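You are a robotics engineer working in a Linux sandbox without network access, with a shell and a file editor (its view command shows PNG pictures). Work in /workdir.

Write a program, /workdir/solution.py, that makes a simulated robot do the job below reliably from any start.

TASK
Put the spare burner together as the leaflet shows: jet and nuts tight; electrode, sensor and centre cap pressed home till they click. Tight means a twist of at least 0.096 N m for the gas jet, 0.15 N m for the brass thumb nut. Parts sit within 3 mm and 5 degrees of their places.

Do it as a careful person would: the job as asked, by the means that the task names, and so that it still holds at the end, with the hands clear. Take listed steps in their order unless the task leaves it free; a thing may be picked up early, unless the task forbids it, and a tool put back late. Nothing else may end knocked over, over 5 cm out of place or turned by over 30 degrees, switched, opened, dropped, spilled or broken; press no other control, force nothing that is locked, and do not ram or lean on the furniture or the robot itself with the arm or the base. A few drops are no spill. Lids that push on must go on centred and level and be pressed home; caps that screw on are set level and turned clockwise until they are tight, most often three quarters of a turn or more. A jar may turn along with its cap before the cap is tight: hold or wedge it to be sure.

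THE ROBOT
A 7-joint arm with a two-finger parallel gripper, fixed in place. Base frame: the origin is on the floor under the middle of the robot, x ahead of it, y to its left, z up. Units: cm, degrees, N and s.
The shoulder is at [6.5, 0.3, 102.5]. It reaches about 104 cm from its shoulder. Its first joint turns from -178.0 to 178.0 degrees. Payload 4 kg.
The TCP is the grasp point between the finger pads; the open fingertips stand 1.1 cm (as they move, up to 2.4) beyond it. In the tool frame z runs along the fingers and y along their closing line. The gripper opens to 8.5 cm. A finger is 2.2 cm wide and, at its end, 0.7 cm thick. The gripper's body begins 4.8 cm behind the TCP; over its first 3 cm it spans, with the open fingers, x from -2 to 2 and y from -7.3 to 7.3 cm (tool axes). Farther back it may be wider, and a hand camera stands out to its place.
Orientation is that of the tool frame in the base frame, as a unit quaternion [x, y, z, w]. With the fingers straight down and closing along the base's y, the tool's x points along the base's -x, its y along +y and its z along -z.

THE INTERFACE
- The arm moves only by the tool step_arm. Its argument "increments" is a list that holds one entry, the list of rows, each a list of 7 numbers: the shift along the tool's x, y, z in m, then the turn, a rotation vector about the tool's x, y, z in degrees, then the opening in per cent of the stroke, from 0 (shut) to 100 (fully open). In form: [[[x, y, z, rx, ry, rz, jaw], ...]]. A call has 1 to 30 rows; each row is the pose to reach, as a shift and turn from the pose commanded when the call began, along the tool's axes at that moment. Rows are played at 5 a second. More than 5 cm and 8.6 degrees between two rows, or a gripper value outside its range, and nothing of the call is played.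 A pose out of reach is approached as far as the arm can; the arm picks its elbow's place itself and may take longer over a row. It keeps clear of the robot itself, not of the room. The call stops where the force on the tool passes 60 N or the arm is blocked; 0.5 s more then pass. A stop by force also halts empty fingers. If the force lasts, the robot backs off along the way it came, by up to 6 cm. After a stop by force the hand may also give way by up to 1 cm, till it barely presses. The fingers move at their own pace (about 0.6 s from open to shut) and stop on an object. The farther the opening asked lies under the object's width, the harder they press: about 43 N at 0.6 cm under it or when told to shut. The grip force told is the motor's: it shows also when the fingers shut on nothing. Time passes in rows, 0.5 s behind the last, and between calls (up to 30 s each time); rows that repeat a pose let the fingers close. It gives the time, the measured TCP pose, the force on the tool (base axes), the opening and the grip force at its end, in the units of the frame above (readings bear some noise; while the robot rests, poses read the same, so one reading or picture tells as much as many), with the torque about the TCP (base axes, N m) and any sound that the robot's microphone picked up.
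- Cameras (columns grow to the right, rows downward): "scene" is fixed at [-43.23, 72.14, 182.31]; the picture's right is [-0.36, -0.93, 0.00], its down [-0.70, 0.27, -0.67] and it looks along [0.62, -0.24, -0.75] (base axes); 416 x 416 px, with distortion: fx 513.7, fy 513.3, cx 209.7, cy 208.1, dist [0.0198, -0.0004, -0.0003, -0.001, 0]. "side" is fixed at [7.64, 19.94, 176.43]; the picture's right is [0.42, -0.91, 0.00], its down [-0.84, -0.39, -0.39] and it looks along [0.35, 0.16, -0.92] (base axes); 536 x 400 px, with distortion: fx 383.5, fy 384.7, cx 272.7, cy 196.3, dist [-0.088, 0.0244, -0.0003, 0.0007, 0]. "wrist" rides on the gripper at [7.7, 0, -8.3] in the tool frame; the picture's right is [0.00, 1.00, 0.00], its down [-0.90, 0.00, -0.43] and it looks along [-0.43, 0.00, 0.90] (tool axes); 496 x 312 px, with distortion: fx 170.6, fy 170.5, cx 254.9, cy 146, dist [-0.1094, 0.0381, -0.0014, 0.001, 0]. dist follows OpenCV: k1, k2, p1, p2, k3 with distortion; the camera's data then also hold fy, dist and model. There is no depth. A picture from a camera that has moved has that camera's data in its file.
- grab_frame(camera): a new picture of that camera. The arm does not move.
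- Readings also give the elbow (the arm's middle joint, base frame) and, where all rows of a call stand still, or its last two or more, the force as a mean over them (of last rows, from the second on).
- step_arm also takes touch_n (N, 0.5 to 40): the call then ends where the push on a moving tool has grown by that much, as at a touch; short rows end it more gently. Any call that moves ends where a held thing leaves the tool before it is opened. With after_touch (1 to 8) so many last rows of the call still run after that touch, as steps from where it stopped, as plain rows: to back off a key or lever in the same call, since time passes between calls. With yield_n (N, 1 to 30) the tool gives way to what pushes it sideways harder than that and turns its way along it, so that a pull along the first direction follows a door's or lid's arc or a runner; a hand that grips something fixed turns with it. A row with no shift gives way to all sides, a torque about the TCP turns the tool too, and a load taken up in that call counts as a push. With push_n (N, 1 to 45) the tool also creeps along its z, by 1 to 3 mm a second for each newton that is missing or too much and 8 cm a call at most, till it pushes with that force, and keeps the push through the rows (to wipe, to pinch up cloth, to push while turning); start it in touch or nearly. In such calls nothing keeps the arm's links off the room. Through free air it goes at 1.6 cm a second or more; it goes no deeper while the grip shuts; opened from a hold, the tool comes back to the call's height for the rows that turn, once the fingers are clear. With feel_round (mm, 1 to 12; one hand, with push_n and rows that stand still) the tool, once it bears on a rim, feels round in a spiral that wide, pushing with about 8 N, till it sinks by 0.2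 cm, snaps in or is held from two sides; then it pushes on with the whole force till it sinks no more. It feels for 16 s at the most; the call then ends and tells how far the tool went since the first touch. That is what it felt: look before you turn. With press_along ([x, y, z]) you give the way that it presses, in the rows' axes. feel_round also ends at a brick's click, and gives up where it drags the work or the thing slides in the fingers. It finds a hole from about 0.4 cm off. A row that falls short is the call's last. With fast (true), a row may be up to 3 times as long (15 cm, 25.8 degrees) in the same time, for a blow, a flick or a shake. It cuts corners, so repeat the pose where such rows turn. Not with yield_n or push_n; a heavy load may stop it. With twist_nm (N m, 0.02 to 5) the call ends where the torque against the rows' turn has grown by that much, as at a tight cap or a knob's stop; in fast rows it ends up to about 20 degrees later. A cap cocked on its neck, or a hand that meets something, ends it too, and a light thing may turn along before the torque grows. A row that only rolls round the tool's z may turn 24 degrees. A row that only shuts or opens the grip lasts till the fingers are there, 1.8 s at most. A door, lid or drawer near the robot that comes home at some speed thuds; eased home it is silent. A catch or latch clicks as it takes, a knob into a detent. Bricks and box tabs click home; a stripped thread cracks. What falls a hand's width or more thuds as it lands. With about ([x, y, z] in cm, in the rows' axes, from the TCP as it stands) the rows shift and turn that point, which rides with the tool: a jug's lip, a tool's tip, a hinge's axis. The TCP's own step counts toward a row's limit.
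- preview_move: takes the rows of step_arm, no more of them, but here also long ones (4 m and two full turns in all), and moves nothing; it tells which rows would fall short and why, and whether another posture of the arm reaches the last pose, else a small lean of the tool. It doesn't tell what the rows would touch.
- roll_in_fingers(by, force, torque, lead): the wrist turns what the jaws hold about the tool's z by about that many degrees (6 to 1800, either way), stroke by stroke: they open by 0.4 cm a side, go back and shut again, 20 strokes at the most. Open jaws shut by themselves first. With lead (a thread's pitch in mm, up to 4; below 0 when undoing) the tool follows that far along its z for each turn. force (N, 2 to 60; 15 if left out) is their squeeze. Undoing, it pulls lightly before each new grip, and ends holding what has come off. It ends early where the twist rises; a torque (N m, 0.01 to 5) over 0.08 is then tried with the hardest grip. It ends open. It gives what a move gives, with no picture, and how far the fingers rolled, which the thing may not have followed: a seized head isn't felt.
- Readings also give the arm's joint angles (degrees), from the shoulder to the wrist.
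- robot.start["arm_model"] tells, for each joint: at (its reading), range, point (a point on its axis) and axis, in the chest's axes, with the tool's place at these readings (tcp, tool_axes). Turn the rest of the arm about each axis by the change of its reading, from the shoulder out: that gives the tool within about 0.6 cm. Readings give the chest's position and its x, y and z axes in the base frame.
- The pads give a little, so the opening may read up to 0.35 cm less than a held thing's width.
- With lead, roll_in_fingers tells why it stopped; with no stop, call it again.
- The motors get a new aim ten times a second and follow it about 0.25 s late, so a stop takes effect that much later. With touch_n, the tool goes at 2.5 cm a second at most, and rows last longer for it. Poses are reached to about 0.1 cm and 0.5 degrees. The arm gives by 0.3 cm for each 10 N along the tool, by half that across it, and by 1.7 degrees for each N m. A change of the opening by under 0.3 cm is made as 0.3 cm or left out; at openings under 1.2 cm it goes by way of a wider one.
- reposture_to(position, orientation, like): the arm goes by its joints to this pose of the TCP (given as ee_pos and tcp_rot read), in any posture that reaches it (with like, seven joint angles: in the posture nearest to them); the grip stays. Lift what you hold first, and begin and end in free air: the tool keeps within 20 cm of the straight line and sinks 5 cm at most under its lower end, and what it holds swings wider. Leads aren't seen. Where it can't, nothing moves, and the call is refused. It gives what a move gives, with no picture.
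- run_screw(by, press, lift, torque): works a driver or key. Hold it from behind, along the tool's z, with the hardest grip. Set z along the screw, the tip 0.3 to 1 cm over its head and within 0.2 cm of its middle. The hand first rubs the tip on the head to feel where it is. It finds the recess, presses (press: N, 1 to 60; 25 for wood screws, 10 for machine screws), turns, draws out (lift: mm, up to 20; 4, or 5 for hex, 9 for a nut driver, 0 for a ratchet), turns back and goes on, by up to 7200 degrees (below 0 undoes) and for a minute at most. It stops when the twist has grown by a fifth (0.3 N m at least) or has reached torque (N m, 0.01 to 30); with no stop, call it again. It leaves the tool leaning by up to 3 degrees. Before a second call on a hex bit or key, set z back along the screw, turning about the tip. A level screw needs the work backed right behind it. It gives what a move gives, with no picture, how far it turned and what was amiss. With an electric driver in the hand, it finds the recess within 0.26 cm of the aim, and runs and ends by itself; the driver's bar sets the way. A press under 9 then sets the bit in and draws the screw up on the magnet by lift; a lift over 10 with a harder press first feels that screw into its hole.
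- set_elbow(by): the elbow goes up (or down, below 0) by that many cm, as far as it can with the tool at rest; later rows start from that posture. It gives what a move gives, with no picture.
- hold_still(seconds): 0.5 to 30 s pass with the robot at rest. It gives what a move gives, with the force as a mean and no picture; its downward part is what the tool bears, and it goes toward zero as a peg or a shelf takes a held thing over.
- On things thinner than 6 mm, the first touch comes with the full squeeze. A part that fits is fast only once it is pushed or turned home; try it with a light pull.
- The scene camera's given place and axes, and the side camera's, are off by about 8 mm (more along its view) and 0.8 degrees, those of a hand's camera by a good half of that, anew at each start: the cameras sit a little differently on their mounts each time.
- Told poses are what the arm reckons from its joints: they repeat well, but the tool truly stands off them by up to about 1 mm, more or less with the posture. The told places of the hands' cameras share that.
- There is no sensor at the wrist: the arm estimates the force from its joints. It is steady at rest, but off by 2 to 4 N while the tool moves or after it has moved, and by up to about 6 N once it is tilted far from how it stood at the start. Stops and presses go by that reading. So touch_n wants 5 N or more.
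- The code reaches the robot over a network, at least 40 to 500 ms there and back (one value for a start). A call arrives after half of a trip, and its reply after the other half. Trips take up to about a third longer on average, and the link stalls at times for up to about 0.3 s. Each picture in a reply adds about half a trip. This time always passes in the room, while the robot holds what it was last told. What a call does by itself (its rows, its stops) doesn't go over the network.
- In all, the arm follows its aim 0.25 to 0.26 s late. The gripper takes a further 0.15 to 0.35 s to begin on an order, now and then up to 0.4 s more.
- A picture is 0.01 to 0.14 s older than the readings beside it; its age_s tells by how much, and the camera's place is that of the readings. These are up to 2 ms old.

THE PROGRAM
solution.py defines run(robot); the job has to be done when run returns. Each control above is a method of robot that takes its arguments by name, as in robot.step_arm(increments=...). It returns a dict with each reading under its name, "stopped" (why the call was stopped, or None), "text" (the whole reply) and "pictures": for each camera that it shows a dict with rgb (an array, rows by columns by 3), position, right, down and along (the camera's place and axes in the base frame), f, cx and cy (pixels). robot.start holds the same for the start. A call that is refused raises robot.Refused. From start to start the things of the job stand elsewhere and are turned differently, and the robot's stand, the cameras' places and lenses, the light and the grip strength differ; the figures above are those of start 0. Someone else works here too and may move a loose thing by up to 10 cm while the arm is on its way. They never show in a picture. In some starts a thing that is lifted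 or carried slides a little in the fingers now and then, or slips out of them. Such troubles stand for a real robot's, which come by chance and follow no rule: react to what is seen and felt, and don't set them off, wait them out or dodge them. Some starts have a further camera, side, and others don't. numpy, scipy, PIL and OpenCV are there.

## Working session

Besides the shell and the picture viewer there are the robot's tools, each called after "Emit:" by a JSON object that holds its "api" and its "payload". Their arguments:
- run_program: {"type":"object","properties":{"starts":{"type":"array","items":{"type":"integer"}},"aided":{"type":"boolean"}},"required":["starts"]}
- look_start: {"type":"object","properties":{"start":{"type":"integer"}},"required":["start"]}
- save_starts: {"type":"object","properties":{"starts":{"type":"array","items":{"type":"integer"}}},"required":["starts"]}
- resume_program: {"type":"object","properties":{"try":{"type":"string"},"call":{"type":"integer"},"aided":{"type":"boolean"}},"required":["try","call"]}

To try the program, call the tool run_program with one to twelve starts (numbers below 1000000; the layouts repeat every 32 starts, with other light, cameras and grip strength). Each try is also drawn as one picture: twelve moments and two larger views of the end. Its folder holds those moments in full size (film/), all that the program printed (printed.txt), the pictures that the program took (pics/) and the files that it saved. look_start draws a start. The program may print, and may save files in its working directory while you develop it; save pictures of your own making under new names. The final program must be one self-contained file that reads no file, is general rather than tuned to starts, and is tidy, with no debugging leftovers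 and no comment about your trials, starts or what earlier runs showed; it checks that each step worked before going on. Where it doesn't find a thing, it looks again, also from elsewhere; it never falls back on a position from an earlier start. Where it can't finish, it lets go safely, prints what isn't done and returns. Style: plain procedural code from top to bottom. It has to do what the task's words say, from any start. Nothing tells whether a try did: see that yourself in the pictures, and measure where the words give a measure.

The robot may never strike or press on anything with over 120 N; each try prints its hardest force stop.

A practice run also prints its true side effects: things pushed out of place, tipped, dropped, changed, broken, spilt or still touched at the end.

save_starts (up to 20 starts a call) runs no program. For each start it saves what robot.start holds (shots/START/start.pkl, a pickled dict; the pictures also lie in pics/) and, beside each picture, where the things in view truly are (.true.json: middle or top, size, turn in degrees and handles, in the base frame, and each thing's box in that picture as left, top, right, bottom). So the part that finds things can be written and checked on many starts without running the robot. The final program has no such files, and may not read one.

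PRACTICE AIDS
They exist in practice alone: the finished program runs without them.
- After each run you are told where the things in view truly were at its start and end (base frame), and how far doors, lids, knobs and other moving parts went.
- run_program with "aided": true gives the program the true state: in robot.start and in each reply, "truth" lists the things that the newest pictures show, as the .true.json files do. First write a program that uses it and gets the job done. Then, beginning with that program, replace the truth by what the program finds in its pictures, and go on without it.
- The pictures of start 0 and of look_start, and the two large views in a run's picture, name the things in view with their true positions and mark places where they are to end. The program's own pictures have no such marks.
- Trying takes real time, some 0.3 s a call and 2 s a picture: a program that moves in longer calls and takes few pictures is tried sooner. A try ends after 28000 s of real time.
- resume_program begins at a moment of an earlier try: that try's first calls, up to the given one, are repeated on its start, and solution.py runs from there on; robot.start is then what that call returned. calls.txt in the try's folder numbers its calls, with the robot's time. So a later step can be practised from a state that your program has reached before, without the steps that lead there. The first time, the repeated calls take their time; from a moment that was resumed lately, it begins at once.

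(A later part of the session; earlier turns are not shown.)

```bash
cd /workdir && cat src/50_grip.py
```

```text
# ---------------------------------------------------------------- choosing poses for the hand

def obstacles(leave_out=None):
    """Points on everything that the hand has to keep clear of."""
    things = pan_pieces(S["pan"]) + fitted_parts() + [thing for thing in S["loose"] if thing is not leave_out]
    leaflet = [on_pan(13 + height / 2, left, height) for height in range(0, 28, 2) for left in range(-6, 43, 2)]
    column = [at(SHOULDER, height) + point for height in range(0, 30, 3) for point in circle(8, 0)[::2, :3]]
    return np.vstack([skin_of(thing) for thing in things] + leaflet + column + S["clutter"])


def crowding(pose, opening, points):
    """How hemmed in the hand is at this pose: 0 with room all round, over 10 where it would strike."""
    boxes = np.vstack([hand_boxes(opening), [[[2, -4, -12], [10, 4, -6.3]], [[-4.6, -4.6, -36], [4.6, 4.6, -12]]]])
    local = (points[np.linalg.norm(points - pose[:3], axis=1) < 38] - pose[:3]) @ tool_axes(*pose[3:])
    local = local[np.abs(local[:, :2]).max(1) < 12, None]
    room = np.linalg.norm(np.maximum(np.maximum(boxes[:, 0] - local, local - boxes[:, 1]), 0), axis=2).min(1)
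    return float((np.maximum(1.5 - room, 0) ** 2).sum() / 40 + 10 * (room < 0.12).any())


def best_pose(options, opening, points):
    """The best of some (pose, cost) options that the arm reaches, also when lifted; with its cost."""
    best = (None, np.inf)
    for pose, cost in options:
        pose = np.array([*pose[:3], outward(pose) + wrap(pose[3] - outward(pose)), pose[4]])
        cost += abs(pose[3] - outward(pose) - 30) / 600 + abs(pose[3] - S["pose"][3]) / 600
        if cost < best[1] and reachable(pose) and reachable(np.array([*at(pose, 13), *pose[3:]])):
            cost += crowding(pose, opening, points)
            best = min(best, (pose, cost), key=lambda option: option[1])
    return best


def grip_pose(thing, heading, pitch, grip, width):
    """The pose at which the pads' ends lie on the part, grip cm from its foot."""
    axes, tip = tool_axes(heading, pitch), fingertip(width)
    tcp = thing["foot"] + (grip + 0.5) * thing["frame"][:, 2] - axes @ [-0.4 * np.clip(pitch / 20, -1, 1), 0, tip - 0.5]
    lowest = skin_of(thing)[:, 2].min() + (grip if tilt_of(thing) < 30 else 0.15)
    tcp[2] = max(tcp[2], lowest - tip * axes[2, 2] + 1.1 * abs(axes[2, 0]))
    return np.array([*tcp, heading, pitch])


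def choose_grip(thing, grip, width):
    """A pose for gripping a part, and its cost: upright if that reaches, and so that a fallen part can be righted."""
    name, (across, _, axis) = thing["name"], thing["frame"].T
    headings = heading_of(across) + 90 + np.arange(0, 360, 60 if name == JET else 15)
    if tilt_of(thing) < 30:
        ways = [(heading, pitch, abs(pitch) / 8) for pitch in (0, 10, 20, -10, 30, -20, 40, -30) for heading in headings]
        if name == RING:
            ways = [(h, pitch, cost + abs(wrap(h - headings[0], 180)) / 150) for h, pitch, cost in ways]
    elif tilt_of(thing) > 150:
        ways = [(heading, pitch, cost) for pitch, cost in ((-30, 0), (-20, 2), (0, 5)) for heading in headings]
    else:
        along = heading_of(axis)
        ways = [(along, -30, 0), (along, -20, 1), (along + 180, 60, 1.5)]
        ways += [(along + back, pitch, 5 + abs(pitch) / 30) for back in (0, 180) for pitch in (0, 20, -20)]
    options = [(grip_pose(thing, heading, pitch, grip, width), cost) for heading, pitch, cost in ways]
    return best_pose(options, width + 1.5, obstacles(thing))


def choose_grip_by_ends(thing):
    """The same, and the width, for a part that lies against something so that no finger gets in beside it."""
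    skin, along = skin_of(thing), heading_of(thing["frame"][:, 2])
    length = np.ptp(skin @ level(along))
    height = skin[:, 2].min() - BENCH + 0.15 + fingertip(length)
    options = [([*at(middle_of(thing) + off * level(heading), height), heading, 0.0], abs(off))
               for heading in (along + 90, along - 90) for off in (0, 0.6, -0.6)]
    return *best_pose(options, length + 1.5, obstacles(thing)), length


def pose_over(place, heading):
    """A pose that puts the hand camera straight over a place, or as nearly as the arm gets."""
    options = []
    for pitch in (0, 10, 20, 30):
        for change in sorted(range(-150, 181, 30), key=abs):
            eye = tool_axes(heading + change, pitch) @ CAMERA_ON_TOOL
            pose = np.array([*at(place - eye, 11), outward(place) + wrap(heading + change - outward(place)), pitch])
            near = within_reach(pose + [0, 0, 2, 0, 0]) - [0, 0, 2, 0, 0]
            options.append((near, pitch / 20 + abs(change) / 40 + gap(near, pose)))
    return best_pose(options, 5, obstacles())[0]


def hover_over(thing, pose):
    """A grip's pose, raised till the fingertips are clear of the thing."""
    axes = tool_axes(*pose[3:])
    tips = pose[2] + 2.45 * axes[2, 2] - 1.1 * abs(axes[2, 0])
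    return pose + [0, 0, max(skin_of(thing)[:, 2].max() + 1.0 - tips, 1.0), 0, 0]


# ---------------------------------------------------------------- picking up and carrying

def holding():
    return S["held"] is not None and abs(S["reading"]["opening"] - S["held"]["width"]) < 0.45


def held_part(pose=None):
    """The held part in the room: as it is now, or with the hand at a pose."""
    tcp, axes = measured() if pose is None else (pose[:3], tool_axes(*pose[3:]))
    return {**S["held"], "foot": tcp + axes @ S["held"]["foot"], "frame": axes @ S["held"]["frame"]}


def close_on(thing, pose, width):
    """Go down round a part from over it, and grip it; True if the fingers found it there."""
    opening = S["opening"]
    if descend(pose):
        set_fingers(0)
        tcp, axes = measured()
        centring = (middle_of(thing) - tcp) @ axes * [0, 1, 0]
        S["held"] = {"name": thing["name"], "foot": (thing["foot"] - tcp) @ axes - centring,
                     "frame": axes.T @ thing["frame"], "floor": -1.0, "width": width}
        if holding():
            return True
        S["held"] = None
        set_fingers(opening)
    else:
        S["clutter"] += [carried([0, side * (opening / 2 + 0.35), fingertip(opening)]) for side in (1, -1)]
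    move(hover_over(thing, S["pose"]), pace=1.5)
    return False


def look_round(place):
    """Slanting pictures of a place from four sides, as far as the hand has room."""
    views, points = [], obstacles()
    for side in outward(place) + np.array([-130, -45, 45, 130]):
        options = [([*at(place + off * level(side + change), 9.5), side + change, 0], abs(change) / 50 + (7 - off) / 4)
                   for change in (0, 20, -20) for off in (7, 3, -1, -5)]
        pose, cost = best_pose(options, STROKE, points)
        if cost < 5 and travel(pose, STROKE):
            views.append(look())
    return views


def pick_up(thing):
    """Measure a part from close by, look once more just before the grip, and take hold of it."""
    name, lead, views, width = thing["name"], middle_of(thing), [], PARTS[thing["name"]]["width"]
    if name in S["astray"] and name in TIPS:
        views = look_round(lead)
        thing.update(resting(views, thing) if views else {})
    stands = tilt_of(thing) < 30
    grip = PARTS[name].get("lift" if stands else "grip", PARTS[name]["grip"])
    pose, cost = choose_grip(thing, grip, width)
    if cost > 10 and 70 < tilt_of(thing) < 150:
        pose, cost, width = min((pose, cost, width), choose_grip_by_ends(thing), key=lambda option: option[1])
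    opening = min(width + 1.5, STROKE)
    lookout = pose_over(middle_of(thing), pose[3]) if stands and pose is not None else None
    if lookout is not None:
        travel(lookout, opening)
        views = [look()]
        thing.update(measure(views[0], thing))
        pose = choose_grip(thing, grip, width)[0]
    if pose is None or support(views, [thing])[0] < (0.28 if stands else 0.21):
        S["false leads"].append((name, lead))
        return False
    if not travel(hover_over(thing, pose), opening):
        return False
    views.append(look())
    if support(views[-1:], [thing], SLIDE, lattice((0.2, 0.05), (0.2, 0.05)).reshape(-1, 2)).max() < 0.15:
        return False
    if stands:
        thing.update(refine(views, with_details(thing), SLIDE_AND_TURN if name in DETAILS else SLIDE)[0])
        pose = grip_pose(thing, *pose[3:], grip, width)
    return close_on(thing, pose, width)


def righting_pitch():
    """The tool's pitch at which the held part stands upright; out of range if it is held by its ends."""
    axis = S["held"]["frame"][:, 2]
    return float(np.degrees(np.arctan2(axis[0], -axis[2]))) if abs(axis[1]) < 0.5 else 180.0


def pose_for(foot, heading, pitch):
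    """The pose that puts the held part's foot there."""
    return np.array([*(foot - tool_axes(heading, pitch) @ S["held"]["foot"]), heading, pitch])


def hang(pitch):
    """How far the held part or the fingers reach under the TCP at this pitch."""
    tip = fingertip(S["held"]["width"])
    return float(-(np.vstack([skin_of(S["held"]), [1.1, 0, tip], [-1.1, 0, tip]]) @ tool_axes(0, pitch)[2]).min())


def carry_over(pose):
    """Lift the held part clear of everything and bring it over a pose; True if it is still held."""
    things = pan_pieces(S["pan"]) + fitted_parts() + S["loose"]
    clear = max(skin_of(thing)[:, 2].max() for thing in things) - BENCH + 1.3
    height = clear + max(hang(pitch) for pitch in np.linspace(S["pose"][4], pose[4], 5))
    for _ in range(2):
        if S["pose"][2] < BENCH + height - 2.5:
            move(S["pose"][:3] + 2 * UP, pace=1.0)
        if not holding() or travel(np.array([*at(pose, height), *pose[3:]]), height=height):
            break
    return holding()


def note_slide(cam):
    """Correct the hold by a picture, in case the part has slid or turned between the fingers."""
    motions = np.array([SHIFT_X, SHIFT_Y, SHIFT_Z, TURN_Z])
    things = align([cam], with_details(held_part()), motions, (0.3, 0.15), (0.3, 0.15), (1.0, 0.1), (5, 1))
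    things = refine([cam], things, motions)
    if support([cam], things)[0] > 0.35:
        tcp, axes = measured()
        S["held"].update(foot=(things[0]["foot"] - tcp) @ axes, frame=axes.T @ things[0]["frame"])


def let_go():
    """Open the fingers and rise clear of the part that they held."""
    thing, S["held"] = held_part(), None
    set_fingers(min(thing["width"] + 1.5, STROKE))
    move(hover_over(thing, S["pose"]), pace=1.0)
    return thing


def set_down():
    """Put the held part on a free spot of the bench: on its foot if it can be, or else so that it can be righted."""
    name, axis = S["held"]["name"], S["held"]["frame"][:, 2]
    pitch = np.clip(righting_pitch(), -30, 60)
    stands = abs(righting_pitch() - pitch) < STEADY.get(name, 0)
    if not stands:
        pitch = min(range(-30, 61, 2), key=lambda pitch: abs(tool_axes(0, pitch)[2] @ axis) + abs(pitch) / 1000)
    spots = [on_pan(0, 0, 0) + (PAN_RADIUS + distance + 4 * (name == RING)) * level(S["pan"][2] + angle)
             for angle in range(70, 291, 20) for distance in (5.5, 9)]
    points, options = obstacles(), []
    for spot in [spot for spot in spots if (spot - on_pan(0, 0, 0)) @ level(S["pan"][2]) > -14]:
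        room = np.hypot(*(points - spot)[:, :2].T).min() - (9 if name == RING else 3)
        for side in range(-135, 136, 45):
            pose = pose_for(spot, outward(spot) + side, pitch)
            pose[2] = BENCH + hang(pitch)
            cost = max(3 - room, 0) + gap(spot, S["pose"]) / 30 + abs(abs(side) - 90) / 60
            if not stands:
                cost += min(choose_grip(held_part(pose), PARTS[name]["grip"], PARTS[name]["width"])[1], 9)
            options.append((pose, cost))
    pose = best_pose(options, S["held"]["width"] + 1.5, points)[0]
    if pose is None:
        pose = np.array([*at(S["pose"], hang(S["pose"][4])), *S["pose"][3:]])
    if carry_over(pose):
        descend(pose + [0, 0, 1.5, 0, 0], pace=1.0)
        S["idle force"] = S["reading"]["ft_force"][2]
        sink(np.zeros(3), pose[:3] - 0.1 * UP, 5)
        S["loose"].insert(0, let_go())
    S["held"] = None
```

```bash
cd /workdir && cat src/60_fit.py src/90_run.py
```

```text
# ---------------------------------------------------------------- fitting the parts

def rest_height(name, pitch):
    """How low the held part's foot goes on its place; steeply leaning fingers let it only part of the way in."""
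    return PARTS[name]["entry"] - 0.7 if pitch > 35 and name in PROBES else PARTS[name]["meet"]


def choose_placing(step):
    """The pose at which the held part stands upright on its place, and what it costs."""
    name, pitch = step[0], righting_pitch()
    if not -36 < pitch < (73 if name in PROBES else 43):
        return None, np.inf
    pitch = pitch if abs(pitch) > 1.5 else 0.0
    headings = S["pan"][2] + np.arange(0, 360, 15)
    if name == RING:
        lugs = heading_of(tool_axes(0, pitch) @ S["held"]["frame"][:, 0])
        headings = S["pan"][2] + np.array([90, -90]) - lugs
    foot = on_pan(*step[1:], rest_height(name, pitch))
    return best_pose([(pose_for(foot, heading, pitch), 0) for heading in headings],
                     PARTS[name]["width"] + 1.5, obstacles())


def lower_onto(place, entry, rest):
    """Bring the held part's foot over a place and lower it till it bears; returns its height."""
    spot = S["held"]["foot"]
    move(pose_for(at(place, carried(spot)[2] - BENCH), *S["pose"][3:]))
    reached = sink(spot, at(place, max(entry - 0.5, rest - 0.25)), 5)
    if reached[2] < BENCH + entry - 0.45:
        reached = sink(spot, at(reached, rest), 6)
    return reached[2] - BENCH


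def feel_into_place(step, pose):
    """Lower the held part onto its place; True if it is on."""
    part, place, snaps = PARTS[step[0]], on_pan(*step[1:], 0), S["snaps"]
    entry, rest = part["entry"], rest_height(step[0], pose[4])
    enough = rest + max(0.15, 0.2 * (entry - rest))
    S["idle force"] = S["reading"]["ft_force"][2]
    descend(pose_for(at(place, entry + 0.9), *pose[3:]), pace=0.4)
    if lower_onto(place, entry, rest) < enough or S["snaps"] > snaps or not holding():
        return holding()

    # It bears on the rim, or else it has slid down between the fingers. A touch off to the side tells which.
    move(S["pose"][:3] + (entry - rest + 0.3) * UP, pace=0.5)
    slide = lower_onto(place + part["aside"] * level(pose[3] + 90), entry, entry) - entry
    S["held"]["foot"] = S["held"]["foot"] - max(slide, 0) * measured()[1][2]
    move(S["pose"][:3] + 0.5 * UP, pace=0.5)
    if not holding() or lower_onto(place, entry, rest) < enough or S["snaps"] > snaps:
        return holding()

    play([S["pose"]] * 2, [S["opening"]] * 2, push_n=7, feel_round=3.5, press_along=(-UP @ S["aim"][1]).tolist())
    foot = held_part()["foot"]
    sank = "sank" in S["reading"]["text"] and foot[2] < BENCH + enough and gap(foot, place) < 0.6
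    return holding() and (sank or S["snaps"] > snaps)


def put_on(step):
    """Carry the held part to its place, check the pan and the hold there, and set it on; True if it is on."""
    checked = False
    for _ in range(6):
        pose, cost = choose_placing(step)
        if cost > 10 or not carry_over(pose):
            break
        if checked and feel_into_place(step, pose):
            return True
        if checked:
            checked = False
            continue
        cam = look()
        if step[0] == RING:
            note_slide(cam)
        blank_out(cam, held_part())
        checked = not pan_has_moved(cam, 0.5)
    return False


def leave_on_place(step):
    """Let go of the step's part if it is held; returns it as it stands on its place."""
    thing = seated(step, PARTS[step[0]]["meet"])
    if S["held"] is not None:
        felt = let_go()
        thing.update(foot=np.array([*felt["foot"][:2], thing["foot"][2]]), frame=turn(heading_of(felt["frame"][:, 0]) * UP))
    return thing


def grip_on_place(thing):
    """Take hold of a part that stands on its place, with the hand as upright as can be."""
    part = PARTS[thing["name"]]
    pose = choose_grip(thing, part["grip"], part["width"])[0]
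    return (pose is not None and travel(hover_over(thing, pose), part["width"] + 1.5, 0)
            and close_on(thing, pose, part["width"]))


def screw_tight(step):
    """Turn the part clockwise till the twist has risen to its torque, with a fresh grip and if need be a second one.

    Returns whether it came tight, and by what share of its thread the fingers have turned it.
    """
    part, tight, rolled = PARTS[step[0]], False, 0.0
    for _ in range(2):
        if tight or not grip_on_place(leave_on_place(step)):
            continue
        for _ in range(4):
            reply = take_reading(S["robot"].roll_in_fingers(by=1800, force=15, torque=part["torque"], lead=part["lead"]))
            resync()
            S["opening"], tight = reply["opening"], "rose to the torque" in reply["text"]
            rolled += reply["fingers rolled"]
            if tight or reply["stopped"] or abs(reply["opening"] - part["width"] - 1) > 0.6:
                break
        let_go()
    return tight, rolled / 3600 * part["lead"] / (part["meet"] - part["seat"])


def press_home(step, snaps):
    """Push the part till it snaps in: in the grip at first, and if it slides there, from above."""
    part = PARTS[step[0]]
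    if S["held"] is not None and abs(S["pose"][4]) <= 25 and S["snaps"] == snaps:
        spot = S["held"]["foot"]
        sink(spot, at(carried(spot), part["seat"] - 0.3), 24)
    thing = leave_on_place(step)
    for _ in range(2):
        pose = choose_grip(thing, part["shoulder"] + 0.25, 0.4)[0]
        if S["snaps"] > snaps or pose is None or not travel(hover_over(thing, pose), 2.0, 0):
            break
        descend(pose)
        set_fingers(0)
        S["idle force"] = S["reading"]["ft_force"][2]
        sink(np.zeros(3), measured()[0] - 1.2 * UP, 32)
        set_fingers(2.0)
        move(hover_over(thing, pose), pace=1.0)
    return S["snaps"] > snaps


def seen_on_place(step):
    """The step's part as it is seen on its place, or None. In doubt the camera looks from further sides."""
    views = []
    for heading in (None, 90, -90):
        if heading is not None:
            views.append(look_from(on_pan(*step[1:], 12), S["pan"][2] + heading))
            pan_has_moved(views[-1], 0)
        things = with_details(seated(step, PARTS[step[0]]["seat"]))[:1 + (step[0] == RING)]
        views = views or [look()]
        found = align(views, things, np.eye(3, 6), (0.2, 0.1), (0.2, 0.1), (1.3, 0.05))
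        score = support(views, found)[0]
        if score > 0.36 and abs(found[0]["foot"][2] - things[0]["foot"][2]) < 0.3:
            break
    return found[0] if score > 0.28 else None


def make_fast(step, snaps):
    """Finish a step whose part is on its place; True if it is home. One that is loose there is taken off again."""
    part = PARTS[step[0]]
    if "shoulder" in part and press_home(step, snaps):
        return True
    tight, share = screw_tight(step) if "lead" in part else (False, 0.0)
    leave_on_place(step)
    thing = seen_on_place(step)
    if thing is None:
        return False
    down = thing["foot"][2] < BENCH + part["seat"] + 0.35 or share > 0.75
    if down and "shoulder" not in part and tight == ("lead" in part):
        return True
    if grip_on_place(thing) and (tight or "shoulder" in part):
        let_go()
        raise GiveUp(f"the {step[0]} is on its place but won't go home")
    return False


def carry_out(step):
    """Do one step of the leaflet, fetching the part anew whenever it isn't where it should be."""
    name, blanks = step[0], 0
    for attempt in range(ATTEMPTS):
        if attempt == 2:
            S["astray"].add(name)
        if all(thing["name"] != name for thing in S["loose"]):
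            survey()
        thing = next((thing for thing in S["loose"] if thing["name"] == name), None)
        if thing is None:
            blanks += 1
            if blanks == 4:
                break
            S["false leads"] = []
            S["astray"].add(name)
            continue
        taken, snaps = pick_up(thing), S["snaps"]
        S["loose"] = [other for other in S["loose"] if other is not thing]
        if not taken:
            continue
        on = put_on(step)
        if not on and not holding():
            S["held"] = None
            on = gap(S["pose"], on_pan(*step[1:], 0)) < 4 and seen_on_place(step) is not None
        if on and make_fast(step, snaps):
            S["done"].append(step)
            return
        if holding():
            set_down()
        S["astray"].add(name)
    raise GiveUp(f"the {name} couldn't be fetched and fitted")


def run(robot):
    S.update(robot=robot, reading=robot.start, opening=STROKE, mount=np.zeros(6), snaps=0, held=None, dome=None,
             done=[], loose=[], clutter=[], astray=set(), surveys=0)
    S["false leads"] = []
    resync()
    try:
        find_pan()
        for step in STEPS:
            carry_out(step)
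        print("The burner is put together.")
    except (GiveUp, robot.Refused) as reason:
        print(f"Stopped: {reason}.")
        print("Not done:", ", ".join(step[0] for step in STEPS if step not in S["done"]))
        if holding():
            set_down()
    move([*S["pose"][:2], max(S["pose"][2], BENCH + 12)], pace=2.0)
    move(within_reach(np.array([*at(S["pose"], 25), S["pose"][3], 0.0])))
```

```bash
cd /workdir && ls runs | tail -5 && ls runs/026* | head -30 && cat dev/wrap.py && cat dev/s.py && python3 dev/s.py 026 | sed 's/ lean[^ ]*//g' | cut -c1-700
```

```text
026_start72
026_start74
026_start75
026_start77
026_start79
runs/026_start64:
calls.txt
film
film.png
log.pkl
log.txt
pics
printed.txt
solution.py

runs/026_start65:
calls.txt
film
film.png
log.pkl
log.txt
pics
printed.txt
solution.py

runs/026_start66:
calls.txt
film
film.png
log.pkl
log.txt
pics
printed.txt
solution.py


import pickle as _pk, builtins as _b, time as _t, sys as _sys, traceback as _tb
_LOG=open('log.txt','w'); _PICS=[]; np.set_printoptions(suppress=True,precision=2,linewidth=200)
def print(*a): _b.print(*a,file=_LOG,flush=True)
def _who(): return '<'.join([f.name for f in _tb.extract_stack() if f.name not in('call','_w','play','move','look','nudge','_who','run','carry_out','<module>','run_path','_run_module_code','_run_code','_run_module_as_main')][::-1][:3])
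def _short(v):
    if isinstance(v,dict) and 'foot' in v: return f"{v['name']}@{v['foot']} ax{v['frame'][:,2]} yaw{heading_of(v['frame'][:,0]):.1f}"+(f" s{v['score']:.2f}" if 'score' in v else '')
    if isinstance(v,dict): return 'cam'
    if isinstance(v,(list,tuple)): return '['+', '.join(_short(a) for a in v)+']'
    if isinstance(v,float): return f'{v:.2f}'
    return str(v)
def _trace(name,args=True,extra=None):
    f=globals()[name]
    def _w(*a,**k):
        if name=='carry_out': print('==',a[0])
        r=f(*a,**k)
        if name=='support':
            if _sys._getframe(1).f_code.co_name in ('pick_up','seen_on_place','pan_has_moved'): print('>> support',a[1][0]['name'],len(a[0]),f'{r.max():.2f}')
        elif name=='choose_grip' and _sys._getframe(1).f_code.co_name=='set_down': pass
        elif name=='blank_out' and S['held'] is None: pass
        else: print('>>',name,_short(a) if args else '','->',_short(r),extra() if extra else '')
        return r
    globals()[name]=_w
def _true(name,near):
    L=[t for t in getattr(S['robot'],'now',[]) if t['name']==name]
    if not L: return ''
    t=min(L,key=lambda t:gap(t['centre'],near)); return f"TRUE {t['centre']} yaw {t['yaw']} tilt {t['tilt']}"
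for _n in ('carry_out','choose_placing','feel_into_place','screw_tight','press_home','grip_on_place','lower_onto','set_down','carry_over','close_on','make_fast'): _trace(_n,False)
_trace('support',True); _trace('sink',True); _trace('choose_grip',False); _trace('choose_grip_by_ends',False); _trace('stand_tall',False)
_trace('seen_on_place',True,lambda:_true(STEPS[len(S['done'])][0],S['pose']))
_trace('pick_up',True,lambda:_true(STEPS[len(S['done'])][0],S['pose']))
_trace('resting',False,lambda:_true(STEPS[len(S['done'])][0],S['pose'])); _trace('blank_out',False,lambda:(_short(held_part())+f' mid {middle_of(held_part())} '+_true(S['held']['name'],S['pose'])) if S['held'] else None); _trace('note_slide',False,lambda:_short(held_part())+f' mid {middle_of(held_part())} '+_true(S['held']['name'],S['pose']))
_trace('pan_has_moved',False,lambda:str(S['pan'])); _trace('find_pan',False,lambda:f"{S['mount']} {S['pan']} "+_true('burner pan',S['pan']))
_trace('survey',False,lambda:'\n     '+'\n     '.join(_short(t)+' '+_true(t['name'],t['foot']) for t in S['loose']))
class _Spy:
    def __init__(s,r): s.r=r; s.start=r.start; s.Refused=r.Refused; s.n=0; s.T={}; s.see(r.start); s.last=r.start
    def see(s,rep):
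        if rep.get('truth'):
            for n in {t['name'] for t in rep['truth']}:
                new=[t for t in rep['truth'] if t['name']==n]; old=s.T.get(n,[])
                s.T[n]=new+([max(old,key=lambda t:gap(t['centre'],new[0]['centre']))] if n==NUT and len(new)==1 and old else [])
            s.now=sum(s.T.values(),[])
    def __getattr__(s,name):
        f=getattr(s.r,name)
        def call(**k):
            try: rep=f(**k)
            except s.Refused as e: print('  REFUSED',name,e); raise
            s.n+=1; s.see(rep)
            if 'ee_pos' in rep:
                s.last=l=rep; R=Rotation.from_quat(l['tcp_rot']).as_matrix()
                ex=[t for t in l['text'].split('\n') if t.split(':')[0] not in ('time_s','ee_pos','tcp_rot','ft_force','wrist_torque','opening','gripper_force','joint angles','elbow','chest position','chest axes',"joints allow a turn about the tool's z of",'mean force','stops so far')]
                print(f"  #{s.n} {_who().split('<')[0] if name=='step_arm' else name} t={l['time_s']} p={l['ee_pos']} h={heading_of(R[:,1])+90:.1f} F={l['ft_force']} o={l['opening']} g={l['gripper_force']} q3,7={l['joint angles'][2]:.0f},{l['joint angles'][6]:.0f} {ex or ''}".replace("the force on the tool changed by as much as was asked; the commanded pose now lies on the row's line, as far along as the tool got",'TOUCH'))
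            for n,p in (rep.get('pictures') or {}).items():
                _PICS.append(dict(n=s.n,cam=n,tag=_who(),pic=p,reading={a:b for a,b in s.last.items() if a not in('pictures','text','truth')},truth=rep.get('truth'),state=_pk.loads(_pk.dumps({a:b for a,b in S.items() if a not in('robot','reading')}))))
                print(f"  #{s.n} pic[{len(_PICS)-1}] {_who()}")
            return rep
        return call
_run=run
def run(robot):
    t=_t.time(); spy=_Spy(robot)
    try: _run(spy)
    finally:
        _pk.dump(dict(pics=_PICS,start_truth=robot.start.get('truth'),mount=S.get('mount'),pan=S.get('pan'),grey=S.get('grey')),open('log.pkl','wb')); print('real',_t.time()-t,'cpu',_t.process_time())
import sys,glob,re,os
# summary of a batch: python3 dev/s.py 018
for d in sorted(glob.glob(f'/workdir/runs/{sys.argv[1]}*'),key=lambda d:int(d.split('start')[1])):
    L=open(d+'/log.txt').read().split('\n'); out=[]; step=''
    for l in L:
        if l.startswith('=='): step=l.split("'")[1].split()[-1]; out.append('|'+step); sinks=0
        elif l.startswith('>> survey'): out.append('S')
        elif l.startswith('>> sink'): sinks+=1
        elif l.startswith('>> feel_into'): out.append(f'f{sinks}'+('!' if 'False' in l else '')); sinks=0
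        elif l.startswith('>> press_home'): out.append(f'p{sinks}'+('!' if 'False' in l else '')); sinks=0
        elif l.startswith('>> choose_placing'):
            m=re.findall(r'-?\d+\.\d*',l)
            if 'None' in l: out.append('noplace')
            elif abs(float(m[4]))>1 or float(m[-1])>1: out.append(f'lean{m[4]}/c{m[-1]}')
        elif l.startswith('>> pan_has_moved') and 'True' in l: out.append('PANMOVED')
        elif l.startswith('>> ') and '-> False' in l and 'pan_has' not in l: out.append(l.split()[1]+'!')
        elif l.startswith('>> set_down') or l.startswith('>> regrip'): out.append(l.split()[1])
        elif l.startswith('>> FORCED'): out.append('DROP-'+('wall' if 'wall' in l else 'str'))
        elif l.startswith('>> resting'): out.append('rest'+(l.split('tilt ')[-1] if 'tilt' in l else '?'))
        elif l.startswith('>> choose_grip_by'): out.append('ends')
        elif l.startswith('>> stand_tall'): out.append('tall')
        elif 'REFUSED' in l: out.append('REFUSED')
        elif 'left the tool' in l: out.append('SLIP')
        elif 'thud' in l or 'crack' in l or 'leaves' in l or ' left ' in l: out.append('THUD')
        elif l.startswith(('Stopped','Not done','The burner')): out.append('\n      '+l if not l.startswith('The') else 'OK')
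    t=re.findall(r't=([\d.]+)','\n'.join(L))
    print(os.path.basename(d),' '.join(out),t[-1] if t else '')
    p=open(d+'/printed.txt').read().strip()
    if p: print('      ',p[-600:])
026_start64 tall |jet S pick_up! S f1 |sleeve f2 |electrode f2 p1 |sensor f2 p2 |ring f2 |nut f1 |nut f1 |cap f2 p1 |guard f2 OK 1001.4
026_start65 tall |jet S f2 |sleeve f2 |electrode f2 p1 |sensor f4 p1 |ring f2 |nut f1 |nut f1 |cap f3 p0 |guard f2 OK 964.7
026_start66 tall |jet S f1 |sleeve f2 |electrode f2 p1 |sensor f2 p1 |ring SLIP carry_over! S S close_on! pick_up! S close_on! pick_up! S close_on! pick_up! S f2 |nut pick_up! SLIP carry_over! S rest0 carry_over! SLIP rest90 noplace set_down rest0 f4 |nut S rest0 f1 |cap f2 p1 |guard f2 OK 1835.5
026_start67 tall |jet S f1 |sleeve f2 |electrode f2 p1 |sensor f2 p1 |ring f2 |nut f1 |nut f1 |cap f2 p1 |guard f2 OK 944.2
026_start68 tall |jet S f3 |sleeve f2 |electrode f2 p1 |sensor f2 p2 |ring f2 |nut f3 |nut f1 |cap f3 p1 |guard f2 OK 1191.5
026_start69 tall |jet S f1 |sleeve f2 |electrode f2 p1 |sensor f2 p1 |ring f2 |nut f1 |nut f1 |cap f3 p1 |guard f2 OK 952.0
026_start70 tall |jet S f1 |sleeve f2 |electrode f3! PANMOVED f3 p1 |sensor f2 p1 |ring f2 |nut f1 |nut f1 |cap f2 p1 |guard f2 OK 980.4
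026_start72 tall |jet S f3 |sleeve SLIP carry_over! S rest180 f2 |electrode f2 p1 |sensor f2 p2 |ring f2 |nut SLIP carry_over! rest0 f1 |nut S rest90 noplace set_down rest0 f2 |cap f2 p1 |guard f2 OK 1348.7
026_start74 tall |jet S f1 |sleeve f2 |electrode f2 p1 |sensor f2 p1 |ring f2 |nut f1 |nut f1 |cap f2 p1 |guard f2 OK 930.0
026_start75 tall |jet S pick_up! S f1 |sleeve f2 |electrode f2 p1 |sensor carry_over! THUD S rest90 noplace set_down rest90 f4 p1 |ring f2 |nut SLIP carry_over! rest0 f1 |nut S rest0 f1 |cap f2 p1 |guard f2 OK 1461.8
026_start77 tall |jet S f1 |sleeve f2 |electrode f3 p1 |sensor f2 p2 |ring f2 |nut f1 |nut f1 |cap f2 p1 |guard f2 OK 1073.0
026_start79 tall |jet S f1 |sleeve f2 |electrode f2 p1 |sensor f2 p1 |ring f2 |nut f1 |nut f1 |cap f3 p1 |guard f2 OK 1003.1
```

```bash
cd /workdir && awk '/^== .*ring/,/^== .*nut/' runs/026_start66/log.txt | grep -v "look_from\|travel \|set_elbow" | cut -c1-260 | head -90
```

```text
== ('burner ring', 0, 0)
>> choose_grip  -> [[24.83 53.05 77.83 90.    0.  ], 0.04] 
  #230 pic[32] pick_up
>> choose_grip  -> [[ 24.81  53.    77.83 139.86   0.  ], 0.15] 
>> support burner ring 1 0.75
  #234 pic[33] pick_up
>> support burner ring 1 0.58
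  #235 descend t=425.5 p=[24.79, 53.02, 77.77] h=140.1 F=[-0.3, 1.1, 0.8] o=5.09 g=0.0 q3,7=-10,62 
  #236 set_fingers t=427.4 p=[24.87, 53.03, 77.8] h=140.1 F=[0.8, 1.3, 0.1] o=3.6 g=31.5 q3,7=-10,62 
>> close_on  -> True 
>> pick_up [burner ring@[24.83 53.02 74.  ] ax[0. 0. 1.] yaw49.8 s0.59] -> True TRUE [24.8, 53.0, 75.5] yaw 50.0 tilt 0
>> choose_placing  -> [[39.78 38.35 81.56 45.34  0.  ], 0.21] 
  #237 carry_over t=428.9 p=[24.84, 52.99, 79.88] h=140.1 F=[-0.2, 1.1, -2.4] o=3.6 g=31.4 q3,7=-11,62 
>> carry_over  -> False 
>> support pan 1 0.68
>> pan_has_moved  -> False [39.79 38.36 45.04]
>> survey  -> None 
     centre cap@[47.06 10.42 74.  ] ax[0. 0. 1.] yaw0.0 s0.80 TRUE [46.9, 10.5, 74.7] yaw 0.0 tilt 0
     brass thumb nut@[37.33 13.1  74.  ] ax[0. 0. 1.] yaw0.0 s0.72 TRUE [37.3, 13.1, 75.1] yaw 147.0 tilt 0
     brass thumb nut@[44.93 18.19 74.  ] ax[0. 0. 1.] yaw0.0 s0.71 TRUE [44.9, 18.1, 75.1] yaw -35.0 tilt 0
     spark guard@[57.99 23.33 74.  ] ax[0. 0. 1.] yaw0.0 s0.51 TRUE [58.0, 23.2, 77.1] yaw 82.0 tilt 0
>> support pan 1 0.68
>> pan_has_moved  -> False [39.79 38.36 45.04]
>> survey  -> None 
     centre cap@[47.06 10.34 74.  ] ax[0. 0. 1.] yaw0.0 s0.81 TRUE [46.9, 10.5, 74.7] yaw 0.0 tilt 0
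     brass thumb nut@[44.93 18.11 74.  ] ax[0. 0. 1.] yaw0.0 s0.74 TRUE [44.9, 18.1, 75.1] yaw -35.0 tilt 0
     brass thumb nut@[37.35 13.08 74.  ] ax[0. 0. 1.] yaw0.0 s0.74 TRUE [37.3, 13.1, 75.1] yaw 147.0 tilt 0
     spark guard@[58.01 23.19 74.  ] ax[0. 0. 1.] yaw0.0 s0.50 TRUE [58.0, 23.2, 77.1] yaw 82.0 tilt 0
     burner ring@[29.71 47.56 74.  ] ax[0. 0. 1.] yaw0.0 s0.33 TRUE [29.4, 47.8, 77.2] yaw 21.0 tilt 20
>> choose_grip  -> [[29.71 47.56 77.83 90.    0.  ], 0.25] 
  #327 pic[58] pick_up
>> choose_grip  -> [[ 29.46  47.05  77.83 158.95   0.  ], 0.33] 
>> support burner ring 1 0.37
  #331 pic[59] pick_up
>> support burner ring 1 0.18
  #332 descend t=580.7 p=[29.44, 47.07, 79.19] h=158.9 F=[-0.2, 1.7, -0.4] o=5.12 g=0.1 q3,7=-6,91 ["stopped in row 5: TOUCH"]
  #333 descend t=582.3 p=[29.45, 47.13, 77.84] h=159.0 F=[0.3, 2.2, 0.8] o=5.12 g=0.5 q3,7=-6,91 
  #334 set_fingers t=584.1 p=[29.36, 47.16, 77.91] h=159.0 F=[-1.8, 1.4, -0.3] o=4.64 g=31.4 q3,7=-6,91 
  #335 set_fingers t=585.9 p=[29.5, 47.06, 77.83] h=159.0 F=[0.9, 1.9, -0.4] o=5.12 g=0.1 q3,7=-6,91 
  #336 close_on t=587.2 p=[29.49, 47.04, 80.59] h=159.0 F=[0.6, 0.8, -1.2] o=5.12 g=0.1 q3,7=-6,91 
>> close_on  -> False 
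>> pick_up [burner ring@[29.46 47.07 74.  ] ax[0. 0. 1.] yaw84.1 s0.33] -> False TRUE [29.3, 47.4, 77.2] yaw 20.0 tilt 20
>> support pan 1 0.67
>> pan_has_moved  -> False [39.79 38.36 45.04]
>> survey  -> None 
     centre cap@[47.06 10.42 74.  ] ax[0. 0. 1.] yaw0.0 s0.80 TRUE [46.9, 10.5, 74.7] yaw 0.0 tilt 0
     brass thumb nut@[37.33 13.1  74.  ] ax[0. 0. 1.] yaw0.0 s0.73 TRUE [37.3, 13.1, 75.1] yaw 147.0 tilt 0
     brass thumb nut@[44.85 18.19 74.  ] ax[0. 0. 1.] yaw0.0 s0.72 TRUE [44.9, 18.1, 75.1] yaw -35.0 tilt 0
     spark guard@[58.01 23.27 74.  ] ax[0. 0. 1.] yaw0.0 s0.56 TRUE [58.0, 23.2, 77.1] yaw 82.0 tilt 0
     burner ring@[29.59 47.72 74.  ] ax[0. 0. 1.] yaw0.0 s0.30 TRUE [29.3, 47.4, 77.2] yaw 20.0 tilt 20
>> choose_grip  -> [[29.59 47.72 77.83 90.    0.  ], 0.20] 
  #385 pic[72] pick_up
>> choose_grip  -> [[ 29.47  46.86  77.83 155.6    0.  ], 0.32] 
>> support burner ring 1 0.38
  #388 pic[73] pick_up
>> support burner ring 1 0.26
  #389 descend t=671.8 p=[29.52, 47.01, 78.13] h=155.7 F=[-0.5, 1.3, 6.1] o=5.15 g=1.3 q3,7=-12,82 
  #390 set_fingers t=673.9 p=[29.45, 47.05, 78.23] h=155.8 F=[-0.1, 1.5, 7.3] o=4.64 g=30.9 q3,7=-12,82 
  #391 set_fingers t=675.7 p=[29.35, 46.86, 77.74] h=155.6 F=[-1.0, 2.6, 1.1] o=5.15 g=2.7 q3,7=-12,82 
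  #392 close_on t=677.0 p=[29.56, 46.8, 80.43] h=155.5 F=[1.0, 1.0, -1.5] o=5.09 g=0.0 q3,7=-13,83 
>> close_on  -> False 
>> pick_up [burner ring@[29.49 46.86 74.  ] ax[0. 0. 1.] yaw80.4 s0.30] -> False TRUE [29.0, 47.1, 77.2] yaw 22.0 tilt 20
>> support pan 1 0.66
>> pan_has_moved  -> False [39.79 38.36 45.04]
>> survey  -> None 
     centre cap@[47.06 10.34 74.  ] ax[0. 0. 1.] yaw0.0 s0.79 TRUE [46.9, 10.5, 74.7] yaw 0.0 tilt 0
     brass thumb nut@[37.33 13.1  74.  ] ax[0. 0. 1.] yaw0.0 s0.73 TRUE [37.3, 13.1, 75.1] yaw 147.0 tilt 0
     brass thumb nut@[44.93 18.19 74.  ] ax[0. 0. 1.] yaw0.0 s0.71 TRUE [44.9, 18.1, 75.1] yaw -35.0 tilt 0
     spark guard@[58.01 23.27 74.  ] ax[0. 0. 1.] yaw0.0 s0.56 TRUE [58.0, 23.2, 77.1] yaw 82.0 tilt 0
     burner ring@[28.74 47.43 74.  ] ax[0. 0. 1.] yaw0.0 s0.32 TRUE [29.0, 47.1, 77.2] yaw 22.0 tilt 20
>> choose_grip  -> [[28.74 47.43 77.83 90.    0.  ], 0.15] 
  #441 pic[86] pick_up
>> choose_grip  -> [[ 29.24  46.52  77.83 109.75   0.  ], 0.18] 
>> support burner ring 1 0.40
  #444 pic[87] pick_up
>> support burner ring 1 0.28
  #445 descend t=759.9 p=[29.34, 46.66, 79.36] h=109.6 F=[0.5, 1.1, 0.7] o=5.12 g=0.0 q3,7=3,48 ["stopped in row 5: TOUCH"]
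  #446 descend t=761.8 p=[29.15, 46.46, 78.33] h=109.6 F=[1.2, 1.5, -0.5] o=5.12 g=0.1 q3,7=3,48 ["stopped in row 4: TOUCH"]
  #447 descend t=763.7 p=[29.15, 46.66, 78.29] h=110.1 F=[0.1, 2.4, 0.4] o=5.12 g=0.1 q3,7=2,48 ["stopped in row 2: TOUCH"]
  #448 close_on t=765.0 p=[29.22, 46.47, 80.51] h=110.1 F=[0.4, 1.3, -0.4] o=5.12 g=0.0 q3,7=2,49 
>> close_on  -> False 
>> pick_up [burner ring@[29.22 46.54 74.  ] ax[0. 0. 1.] yaw20.3 s0.32] -> False TRUE [28.6, 47.9, 76.6] yaw 20.0 tilt 13
>> support pan 1 0.69
>> pan_has_moved  -> False [39.79 38.36 45.04]
>> survey  -> None 
     centre cap@[47.06 10.34 74.  ] ax[0. 0. 1.] yaw0.0 s0.80 TRUE [46.9, 10.5, 74.7] yaw 0.0 tilt 0
     brass thumb nut@[44.93 18.11 74.  ] ax[0. 0. 1.] yaw0.0 s0.75 TRUE [44.9, 18.1, 75.1] yaw -35.0 tilt 0
     brass thumb nut@[37.33 13.06 74.  ] ax[0. 0. 1.] yaw0.0 s0.74 TRUE [37.3, 13.1, 75.1] yaw 147.0 tilt 0
     spark guard@[58.01 23.19 74.  ] ax[0. 0. 1.] yaw0.0 s0.50 TRUE [58.0, 23.2, 77.1] yaw 82.0 tilt 0
     burner ring@[28.73 47.91 74.  ] ax[0. 0. 1.] yaw0.0 s0.38 TRUE [28.6, 47.9, 76.6] yaw 20.0 tilt 13
```

```bash
cd /workdir && awk '/^== .*electrode/,/^== .*sensor/' runs/026_start70/log.txt | cut -c1-260 | head -90
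```

```text
== ('spark electrode', -7.8, 0)
>> choose_grip  -> [[47.79 41.63 78.92 30.    0.  ], 0.40] 
  #135 travel t=249.3 p=[29.72, 48.34, 85.03] h=30.1 F=[0.6, -1.2, -0.2] o=5.2 g=0.0 q3,7=-2,-35 
  #136 travel t=251.4 p=[41.07, 37.71, 84.93] h=30.1 F=[0.2, -0.4, -0.1] o=2.81 g=0.0 q3,7=-3,-18 
  #137 travel t=252.2 p=[41.09, 37.71, 85.04] h=30.1 F=[-0.4, -1.7, -0.5] o=2.81 g=0.1 q3,7=-3,-18 
  #138 pic[25] pick_up
>> choose_grip  -> [[47.79 41.58 78.92 30.    0.  ], 0.40] 
>> support spark electrode 1 0.42
  #139 travel t=254.0 p=[47.8, 41.52, 84.97] h=30.1 F=[-0.1, -1.5, -0.9] o=2.81 g=0.1 q3,7=-2,-16 
  #140 travel t=255.0 p=[47.81, 41.54, 81.88] h=29.5 F=[1.2, -1.2, -0.6] o=2.81 g=0.1 q3,7=-2,-17 
  #141 pic[26] pick_up
>> support spark electrode 1 0.30
  #142 descend t=257.2 p=[47.83, 41.47, 78.94] h=30.1 F=[0.3, -1.4, -0.4] o=2.81 g=0.0 q3,7=-2,-16 
  #143 set_fingers t=258.6 p=[47.87, 41.52, 78.94] h=30.1 F=[0.4, -1.2, -0.4] o=1.29 g=21.5 q3,7=-2,-16 
>> close_on  -> True 
>> pick_up [spark electrode@[47.82 41.54 74.6 ] ax[0. 0. 1.] yaw0.0 s0.62] -> True TRUE [48.1, 41.6, 77.1] yaw -64.0 tilt 0
>> choose_placing  -> [[24.21 42.83 79.96 30.13  0.  ], 0.30] 
  #144 carry_over t=259.8 p=[47.88, 41.52, 80.9] h=30.1 F=[0.5, -0.7, -0.6] o=1.29 g=22.0 q3,7=-2,-16 
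  #145 travel t=260.9 p=[47.76, 41.53, 85.72] h=29.5 F=[0.1, -1.8, -0.8] o=1.29 g=21.1 q3,7=-2,-17 
  #146 travel t=263.5 p=[24.2, 42.91, 85.72] h=30.0 F=[0.3, -1.8, 0.4] o=1.29 g=21.7 q3,7=-2,-38 
  #147 travel t=264.4 p=[24.2, 42.89, 85.69] h=30.0 F=[0.3, -1.4, -0.2] o=1.29 g=21.8 q3,7=-2,-38 
>> carry_over  -> True 
  #148 pic[27] put_on
>> blank_out  -> None spark electrode@[24.17 42.84 81.35] ax[-0.    0.01  1.  ] yaw-0.1 mid [24.17 42.86 83.8 ] TRUE [24.4, 42.9, 83.8] yaw -64.0 tilt 1
>> support pan 1 0.69
>> pan_has_moved  -> False [29.66 48.32 45.03]
>> choose_placing  -> [[24.17 42.84 79.96 45.03  0.  ], 0.30] 
  #149 travel t=265.8 p=[24.19, 42.84, 85.72] h=44.8 F=[0.2, -1.7, -0.5] o=1.29 g=21.8 q3,7=-6,-26 
  #150 travel t=266.6 p=[24.19, 42.85, 85.72] h=44.9 F=[0.7, -1.4, -0.3] o=1.29 g=21.5 q3,7=-6,-26 
>> carry_over  -> True 
  #151 descend t=269.3 p=[24.15, 42.85, 82.02] h=44.9 F=[1.2, 0.1, -0.1] o=1.29 g=21.8 q3,7=-6,-26 
  #152 lower_onto t=270.1 p=[24.16, 42.87, 82.07] h=44.9 F=[1.2, 0.1, -0.2] o=1.29 g=21.2 q3,7=-6,-26 
  #153 sink t=270.9 p=[24.13, 42.87, 81.81] h=44.9 F=[1.0, -1.0, 0.4] o=1.29 g=21.7 q3,7=-6,-26 
  #154 sink t=271.8 p=[24.18, 42.79, 81.7] h=44.9 F=[0.5, -0.2, -0.8] o=1.29 g=21.6 q3,7=-6,-26 
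  #155 sink t=272.6 p=[24.2, 42.87, 81.59] h=44.9 F=[0.8, -1.7, -0.5] o=1.29 g=21.8 q3,7=-6,-26 
  #156 sink t=273.4 p=[24.21, 42.84, 81.45] h=44.9 F=[1.0, -1.6, -1.1] o=1.29 g=21.6 q3,7=-6,-26 
  #157 sink t=274.2 p=[24.12, 42.84, 81.32] h=44.9 F=[0.3, -2.2, -1.0] o=1.29 g=22.0 q3,7=-6,-26 
  #158 sink t=275.0 p=[24.21, 42.86, 81.23] h=44.9 F=[0.9, -2.3, 0.0] o=1.29 g=21.5 q3,7=-6,-26 
  #159 sink t=275.9 p=[24.09, 42.87, 81.02] h=44.9 F=[0.3, -1.7, 0.0] o=1.29 g=21.9 q3,7=-5,-26 
  #160 sink t=276.7 p=[24.14, 42.79, 80.99] h=44.9 F=[-1.8, -2.1, 1.9] o=1.29 g=21.9 q3,7=-6,-26 
  #161 sink t=277.6 p=[24.16, 42.78, 80.98] h=44.9 F=[-2.2, -3.3, 3.8] o=1.29 g=21.5 q3,7=-6,-26 
  #162 sink t=278.4 p=[24.15, 42.78, 80.98] h=44.9 F=[-2.6, -4.4, 7.6] o=1.29 g=21.8 q3,7=-6,-26 
  #163 sink t=279.2 p=[24.16, 42.79, 80.98] h=44.9 F=[-3.1, -3.1, 2.4] o=1.29 g=21.5 q3,7=-6,-26 
>> sink [[-0.04  0.01  4.34], [24.15 42.8  76.3 ], 5] -> [24.1  42.75 76.64] 
>> lower_onto  -> 2.64 
  #164 feel_into_place t=280.5 p=[24.29, 42.9, 82.33] h=44.9 F=[1.2, -1.2, -0.7] o=1.29 g=22.3 q3,7=-6,-26 
  #165 lower_onto t=281.3 p=[23.71, 43.36, 82.35] h=44.9 F=[0.1, -1.0, -0.2] o=1.29 g=21.3 q3,7=-6,-27 
  #166 sink t=282.1 p=[23.58, 43.32, 82.16] h=44.9 F=[0.2, -1.1, 1.4] o=1.29 g=22.4 q3,7=-6,-27 
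  #167 sink t=283.0 p=[23.69, 43.37, 82.06] h=44.9 F=[0.4, -1.3, -0.4] o=1.29 g=21.5 q3,7=-6,-27 
  #168 sink t=283.8 p=[23.68, 43.33, 81.96] h=44.9 F=[0.7, -1.7, -0.4] o=1.29 g=22.3 q3,7=-6,-27 
  #169 sink t=284.6 p=[23.68, 43.35, 81.73] h=44.9 F=[1.1, -1.7, -0.3] o=1.29 g=21.6 q3,7=-6,-27 
  #170 sink t=285.4 p=[23.69, 43.33, 81.6] h=44.9 F=[0.2, -1.9, 0.4] o=1.29 g=21.7 q3,7=-6,-27 
  #171 sink t=286.3 p=[23.68, 43.3, 81.48] h=44.9 F=[1.6, -1.6, -0.1] o=1.29 g=22.5 q3,7=-6,-27 
  #172 sink t=287.1 p=[23.67, 43.33, 81.36] h=44.9 F=[1.2, -0.7, -1.6] o=1.29 g=21.9 q3,7=-6,-27 
  #173 sink t=287.9 p=[23.69, 43.35, 81.22] h=44.9 F=[1.0, -1.0, -0.7] o=1.29 g=22.0 q3,7=-6,-27 
  #174 sink t=288.8 p=[23.7, 43.38, 81.21] h=44.9 F=[0.7, -1.2, 2.2] o=1.29 g=21.4 q3,7=-6,-27 
  #175 sink t=289.6 p=[23.7, 43.37, 81.21] h=44.9 F=[-0.1, -1.1, 6.0] o=1.29 g=21.9 q3,7=-6,-27 
  #176 sink t=290.4 p=[23.71, 43.31, 81.21] h=44.9 F=[0.4, -1.1, 2.7] o=1.29 g=22.1 q3,7=-6,-27 
>> sink [[-0.04  0.01  4.34], [23.65 43.3  76.55], 5] -> [23.66 43.36 76.87] 
>> lower_onto  -> 2.87 
  #177 feel_into_place t=291.6 p=[23.73, 43.27, 81.59] h=45.2 F=[1.9, -1.5, 0.1] o=1.29 g=22.0 q3,7=-5,-27 
  #178 lower_onto t=292.4 p=[24.11, 42.85, 81.58] h=45.2 F=[0.9, -0.2, -0.4] o=1.29 g=22.1 q3,7=-6,-26 
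  #179 sink t=293.2 p=[24.17, 42.88, 81.44] h=45.2 F=[0.5, -0.7, -0.5] o=1.29 g=21.9 q3,7=-6,-26 
  #180 sink t=294.0 p=[24.14, 42.81, 81.32] h=45.2 F=[-0.9, -0.9, 0.7] o=1.29 g=21.9 q3,7=-6,-26 
  #181 sink t=294.9 p=[24.19, 42.86, 81.18] h=45.2 F=[-0.2, -1.4, -0.6] o=1.29 g=22.1 q3,7=-5,-26 
  #182 sink t=295.7 p=[24.15, 42.82, 81.07] h=45.2 F=[-0.6, -1.9, 0.4] o=1.29 g=21.5 q3,7=-5,-26 
  #183 sink t=296.5 p=[24.09, 42.79, 80.95] h=45.2 F=[-1.1, -2.0, 3.0] o=1.29 g=21.8 q3,7=-5,-26 
  #184 sink t=297.3 p=[24.09, 42.79, 80.95] h=45.2 F=[-1.7, -2.7, 5.1] o=1.29 g=21.8 q3,7=-6,-26 
  #185 sink t=298.1 p=[24.09, 42.79, 80.95] h=45.2 F=[-1.7, -2.2, 3.2] o=1.29 g=22.3 q3,7=-6,-26 
>> sink [[-0.04  0.01  4.41], [24.15 42.8  76.3 ], 5] -> [24.07 42.76 76.54] 
>> lower_onto  -> 2.54 
  #186 feel_into_place t=316.4 p=[23.9, 42.76, 79.89] h=45.0 F=[13.3, -7.8, 7.6] o=1.29 g=21.7 q3,7=-4,-29 ['the tool went since the first touch: [-0.22, -0.04, -0.02]']
>> feel_into_place  -> False 
>> choose_placing  -> [[24.14 42.84 80.03 90.03  0.  ], 0.24] 
  #187 carry_over t=317.6 p=[23.1, 42.99, 81.43] h=45.8 F=[0.1, -1.2, -0.8] o=1.29 g=22.3 q3,7=-6,-27 
  #188 travel t=318.7 p=[23.1, 42.94, 85.88] h=45.9 F=[0.2, -1.1, -0.6] o=1.29 g=21.1 q3,7=-6,-27 
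  #189 travel t=320.5 p=[24.16, 42.83, 85.87] h=89.8 F=[0.2, -1.5, 0.6] o=1.29 g=22.4 q3,7=-18,11 
  #190 set_elbow t=321.9 p=[24.14, 42.87, 85.89] h=89.8 F=[1.4, -1.0, 0.5] o=1.29 g=22.9 q3,7=-3,21 ['out of reach, approached as far as the arm can: row 1']
  #191 travel t=322.8 p=[24.18, 42.87, 85.75] h=90.3 F=[0.2, -3.1, 0.1] o=1.29 g=21.5 q3,7=-3,21 
>> carry_over  -> True 
  #192 pic[28] put_on
>> blank_out  -> None spark electrode@[24.21 42.8  81.34] ax[-0.01  0.01  1.  ] yaw60.2 mid [24.19 42.82 83.79] TRUE [24.2, 43.0, 83.9] yaw -8.0 tilt 2
>> support pan 1 0.61
>> pan_has_moved  -> True [29.32 48.35 42.74]
>> choose_placing  -> [[23.58 43.09 80.03 87.74  0.  ], 0.17] 
  #193 travel t=324.2 p=[23.62, 43.05, 85.76] h=88.1 F=[0.8, -1.6, 0.6] o=1.29 g=21.4 q3,7=-2,19 
  #194 travel t=325.0 p=[23.61, 43.05, 85.8] h=87.6 F=[0.9, -1.2, -0.1] o=1.29 g=21.5 q3,7=-2,18 
>> carry_over  -> True 
  #195 pic[29] put_on
>> blank_out  -> None spark electrode@[23.63 43.01 81.39] ax[-0.01  0.    1.  ] yaw57.4 mid [23.61 43.02 83.84] TRUE [23.6, 43.2, 83.9] yaw -10.0 tilt 2
```

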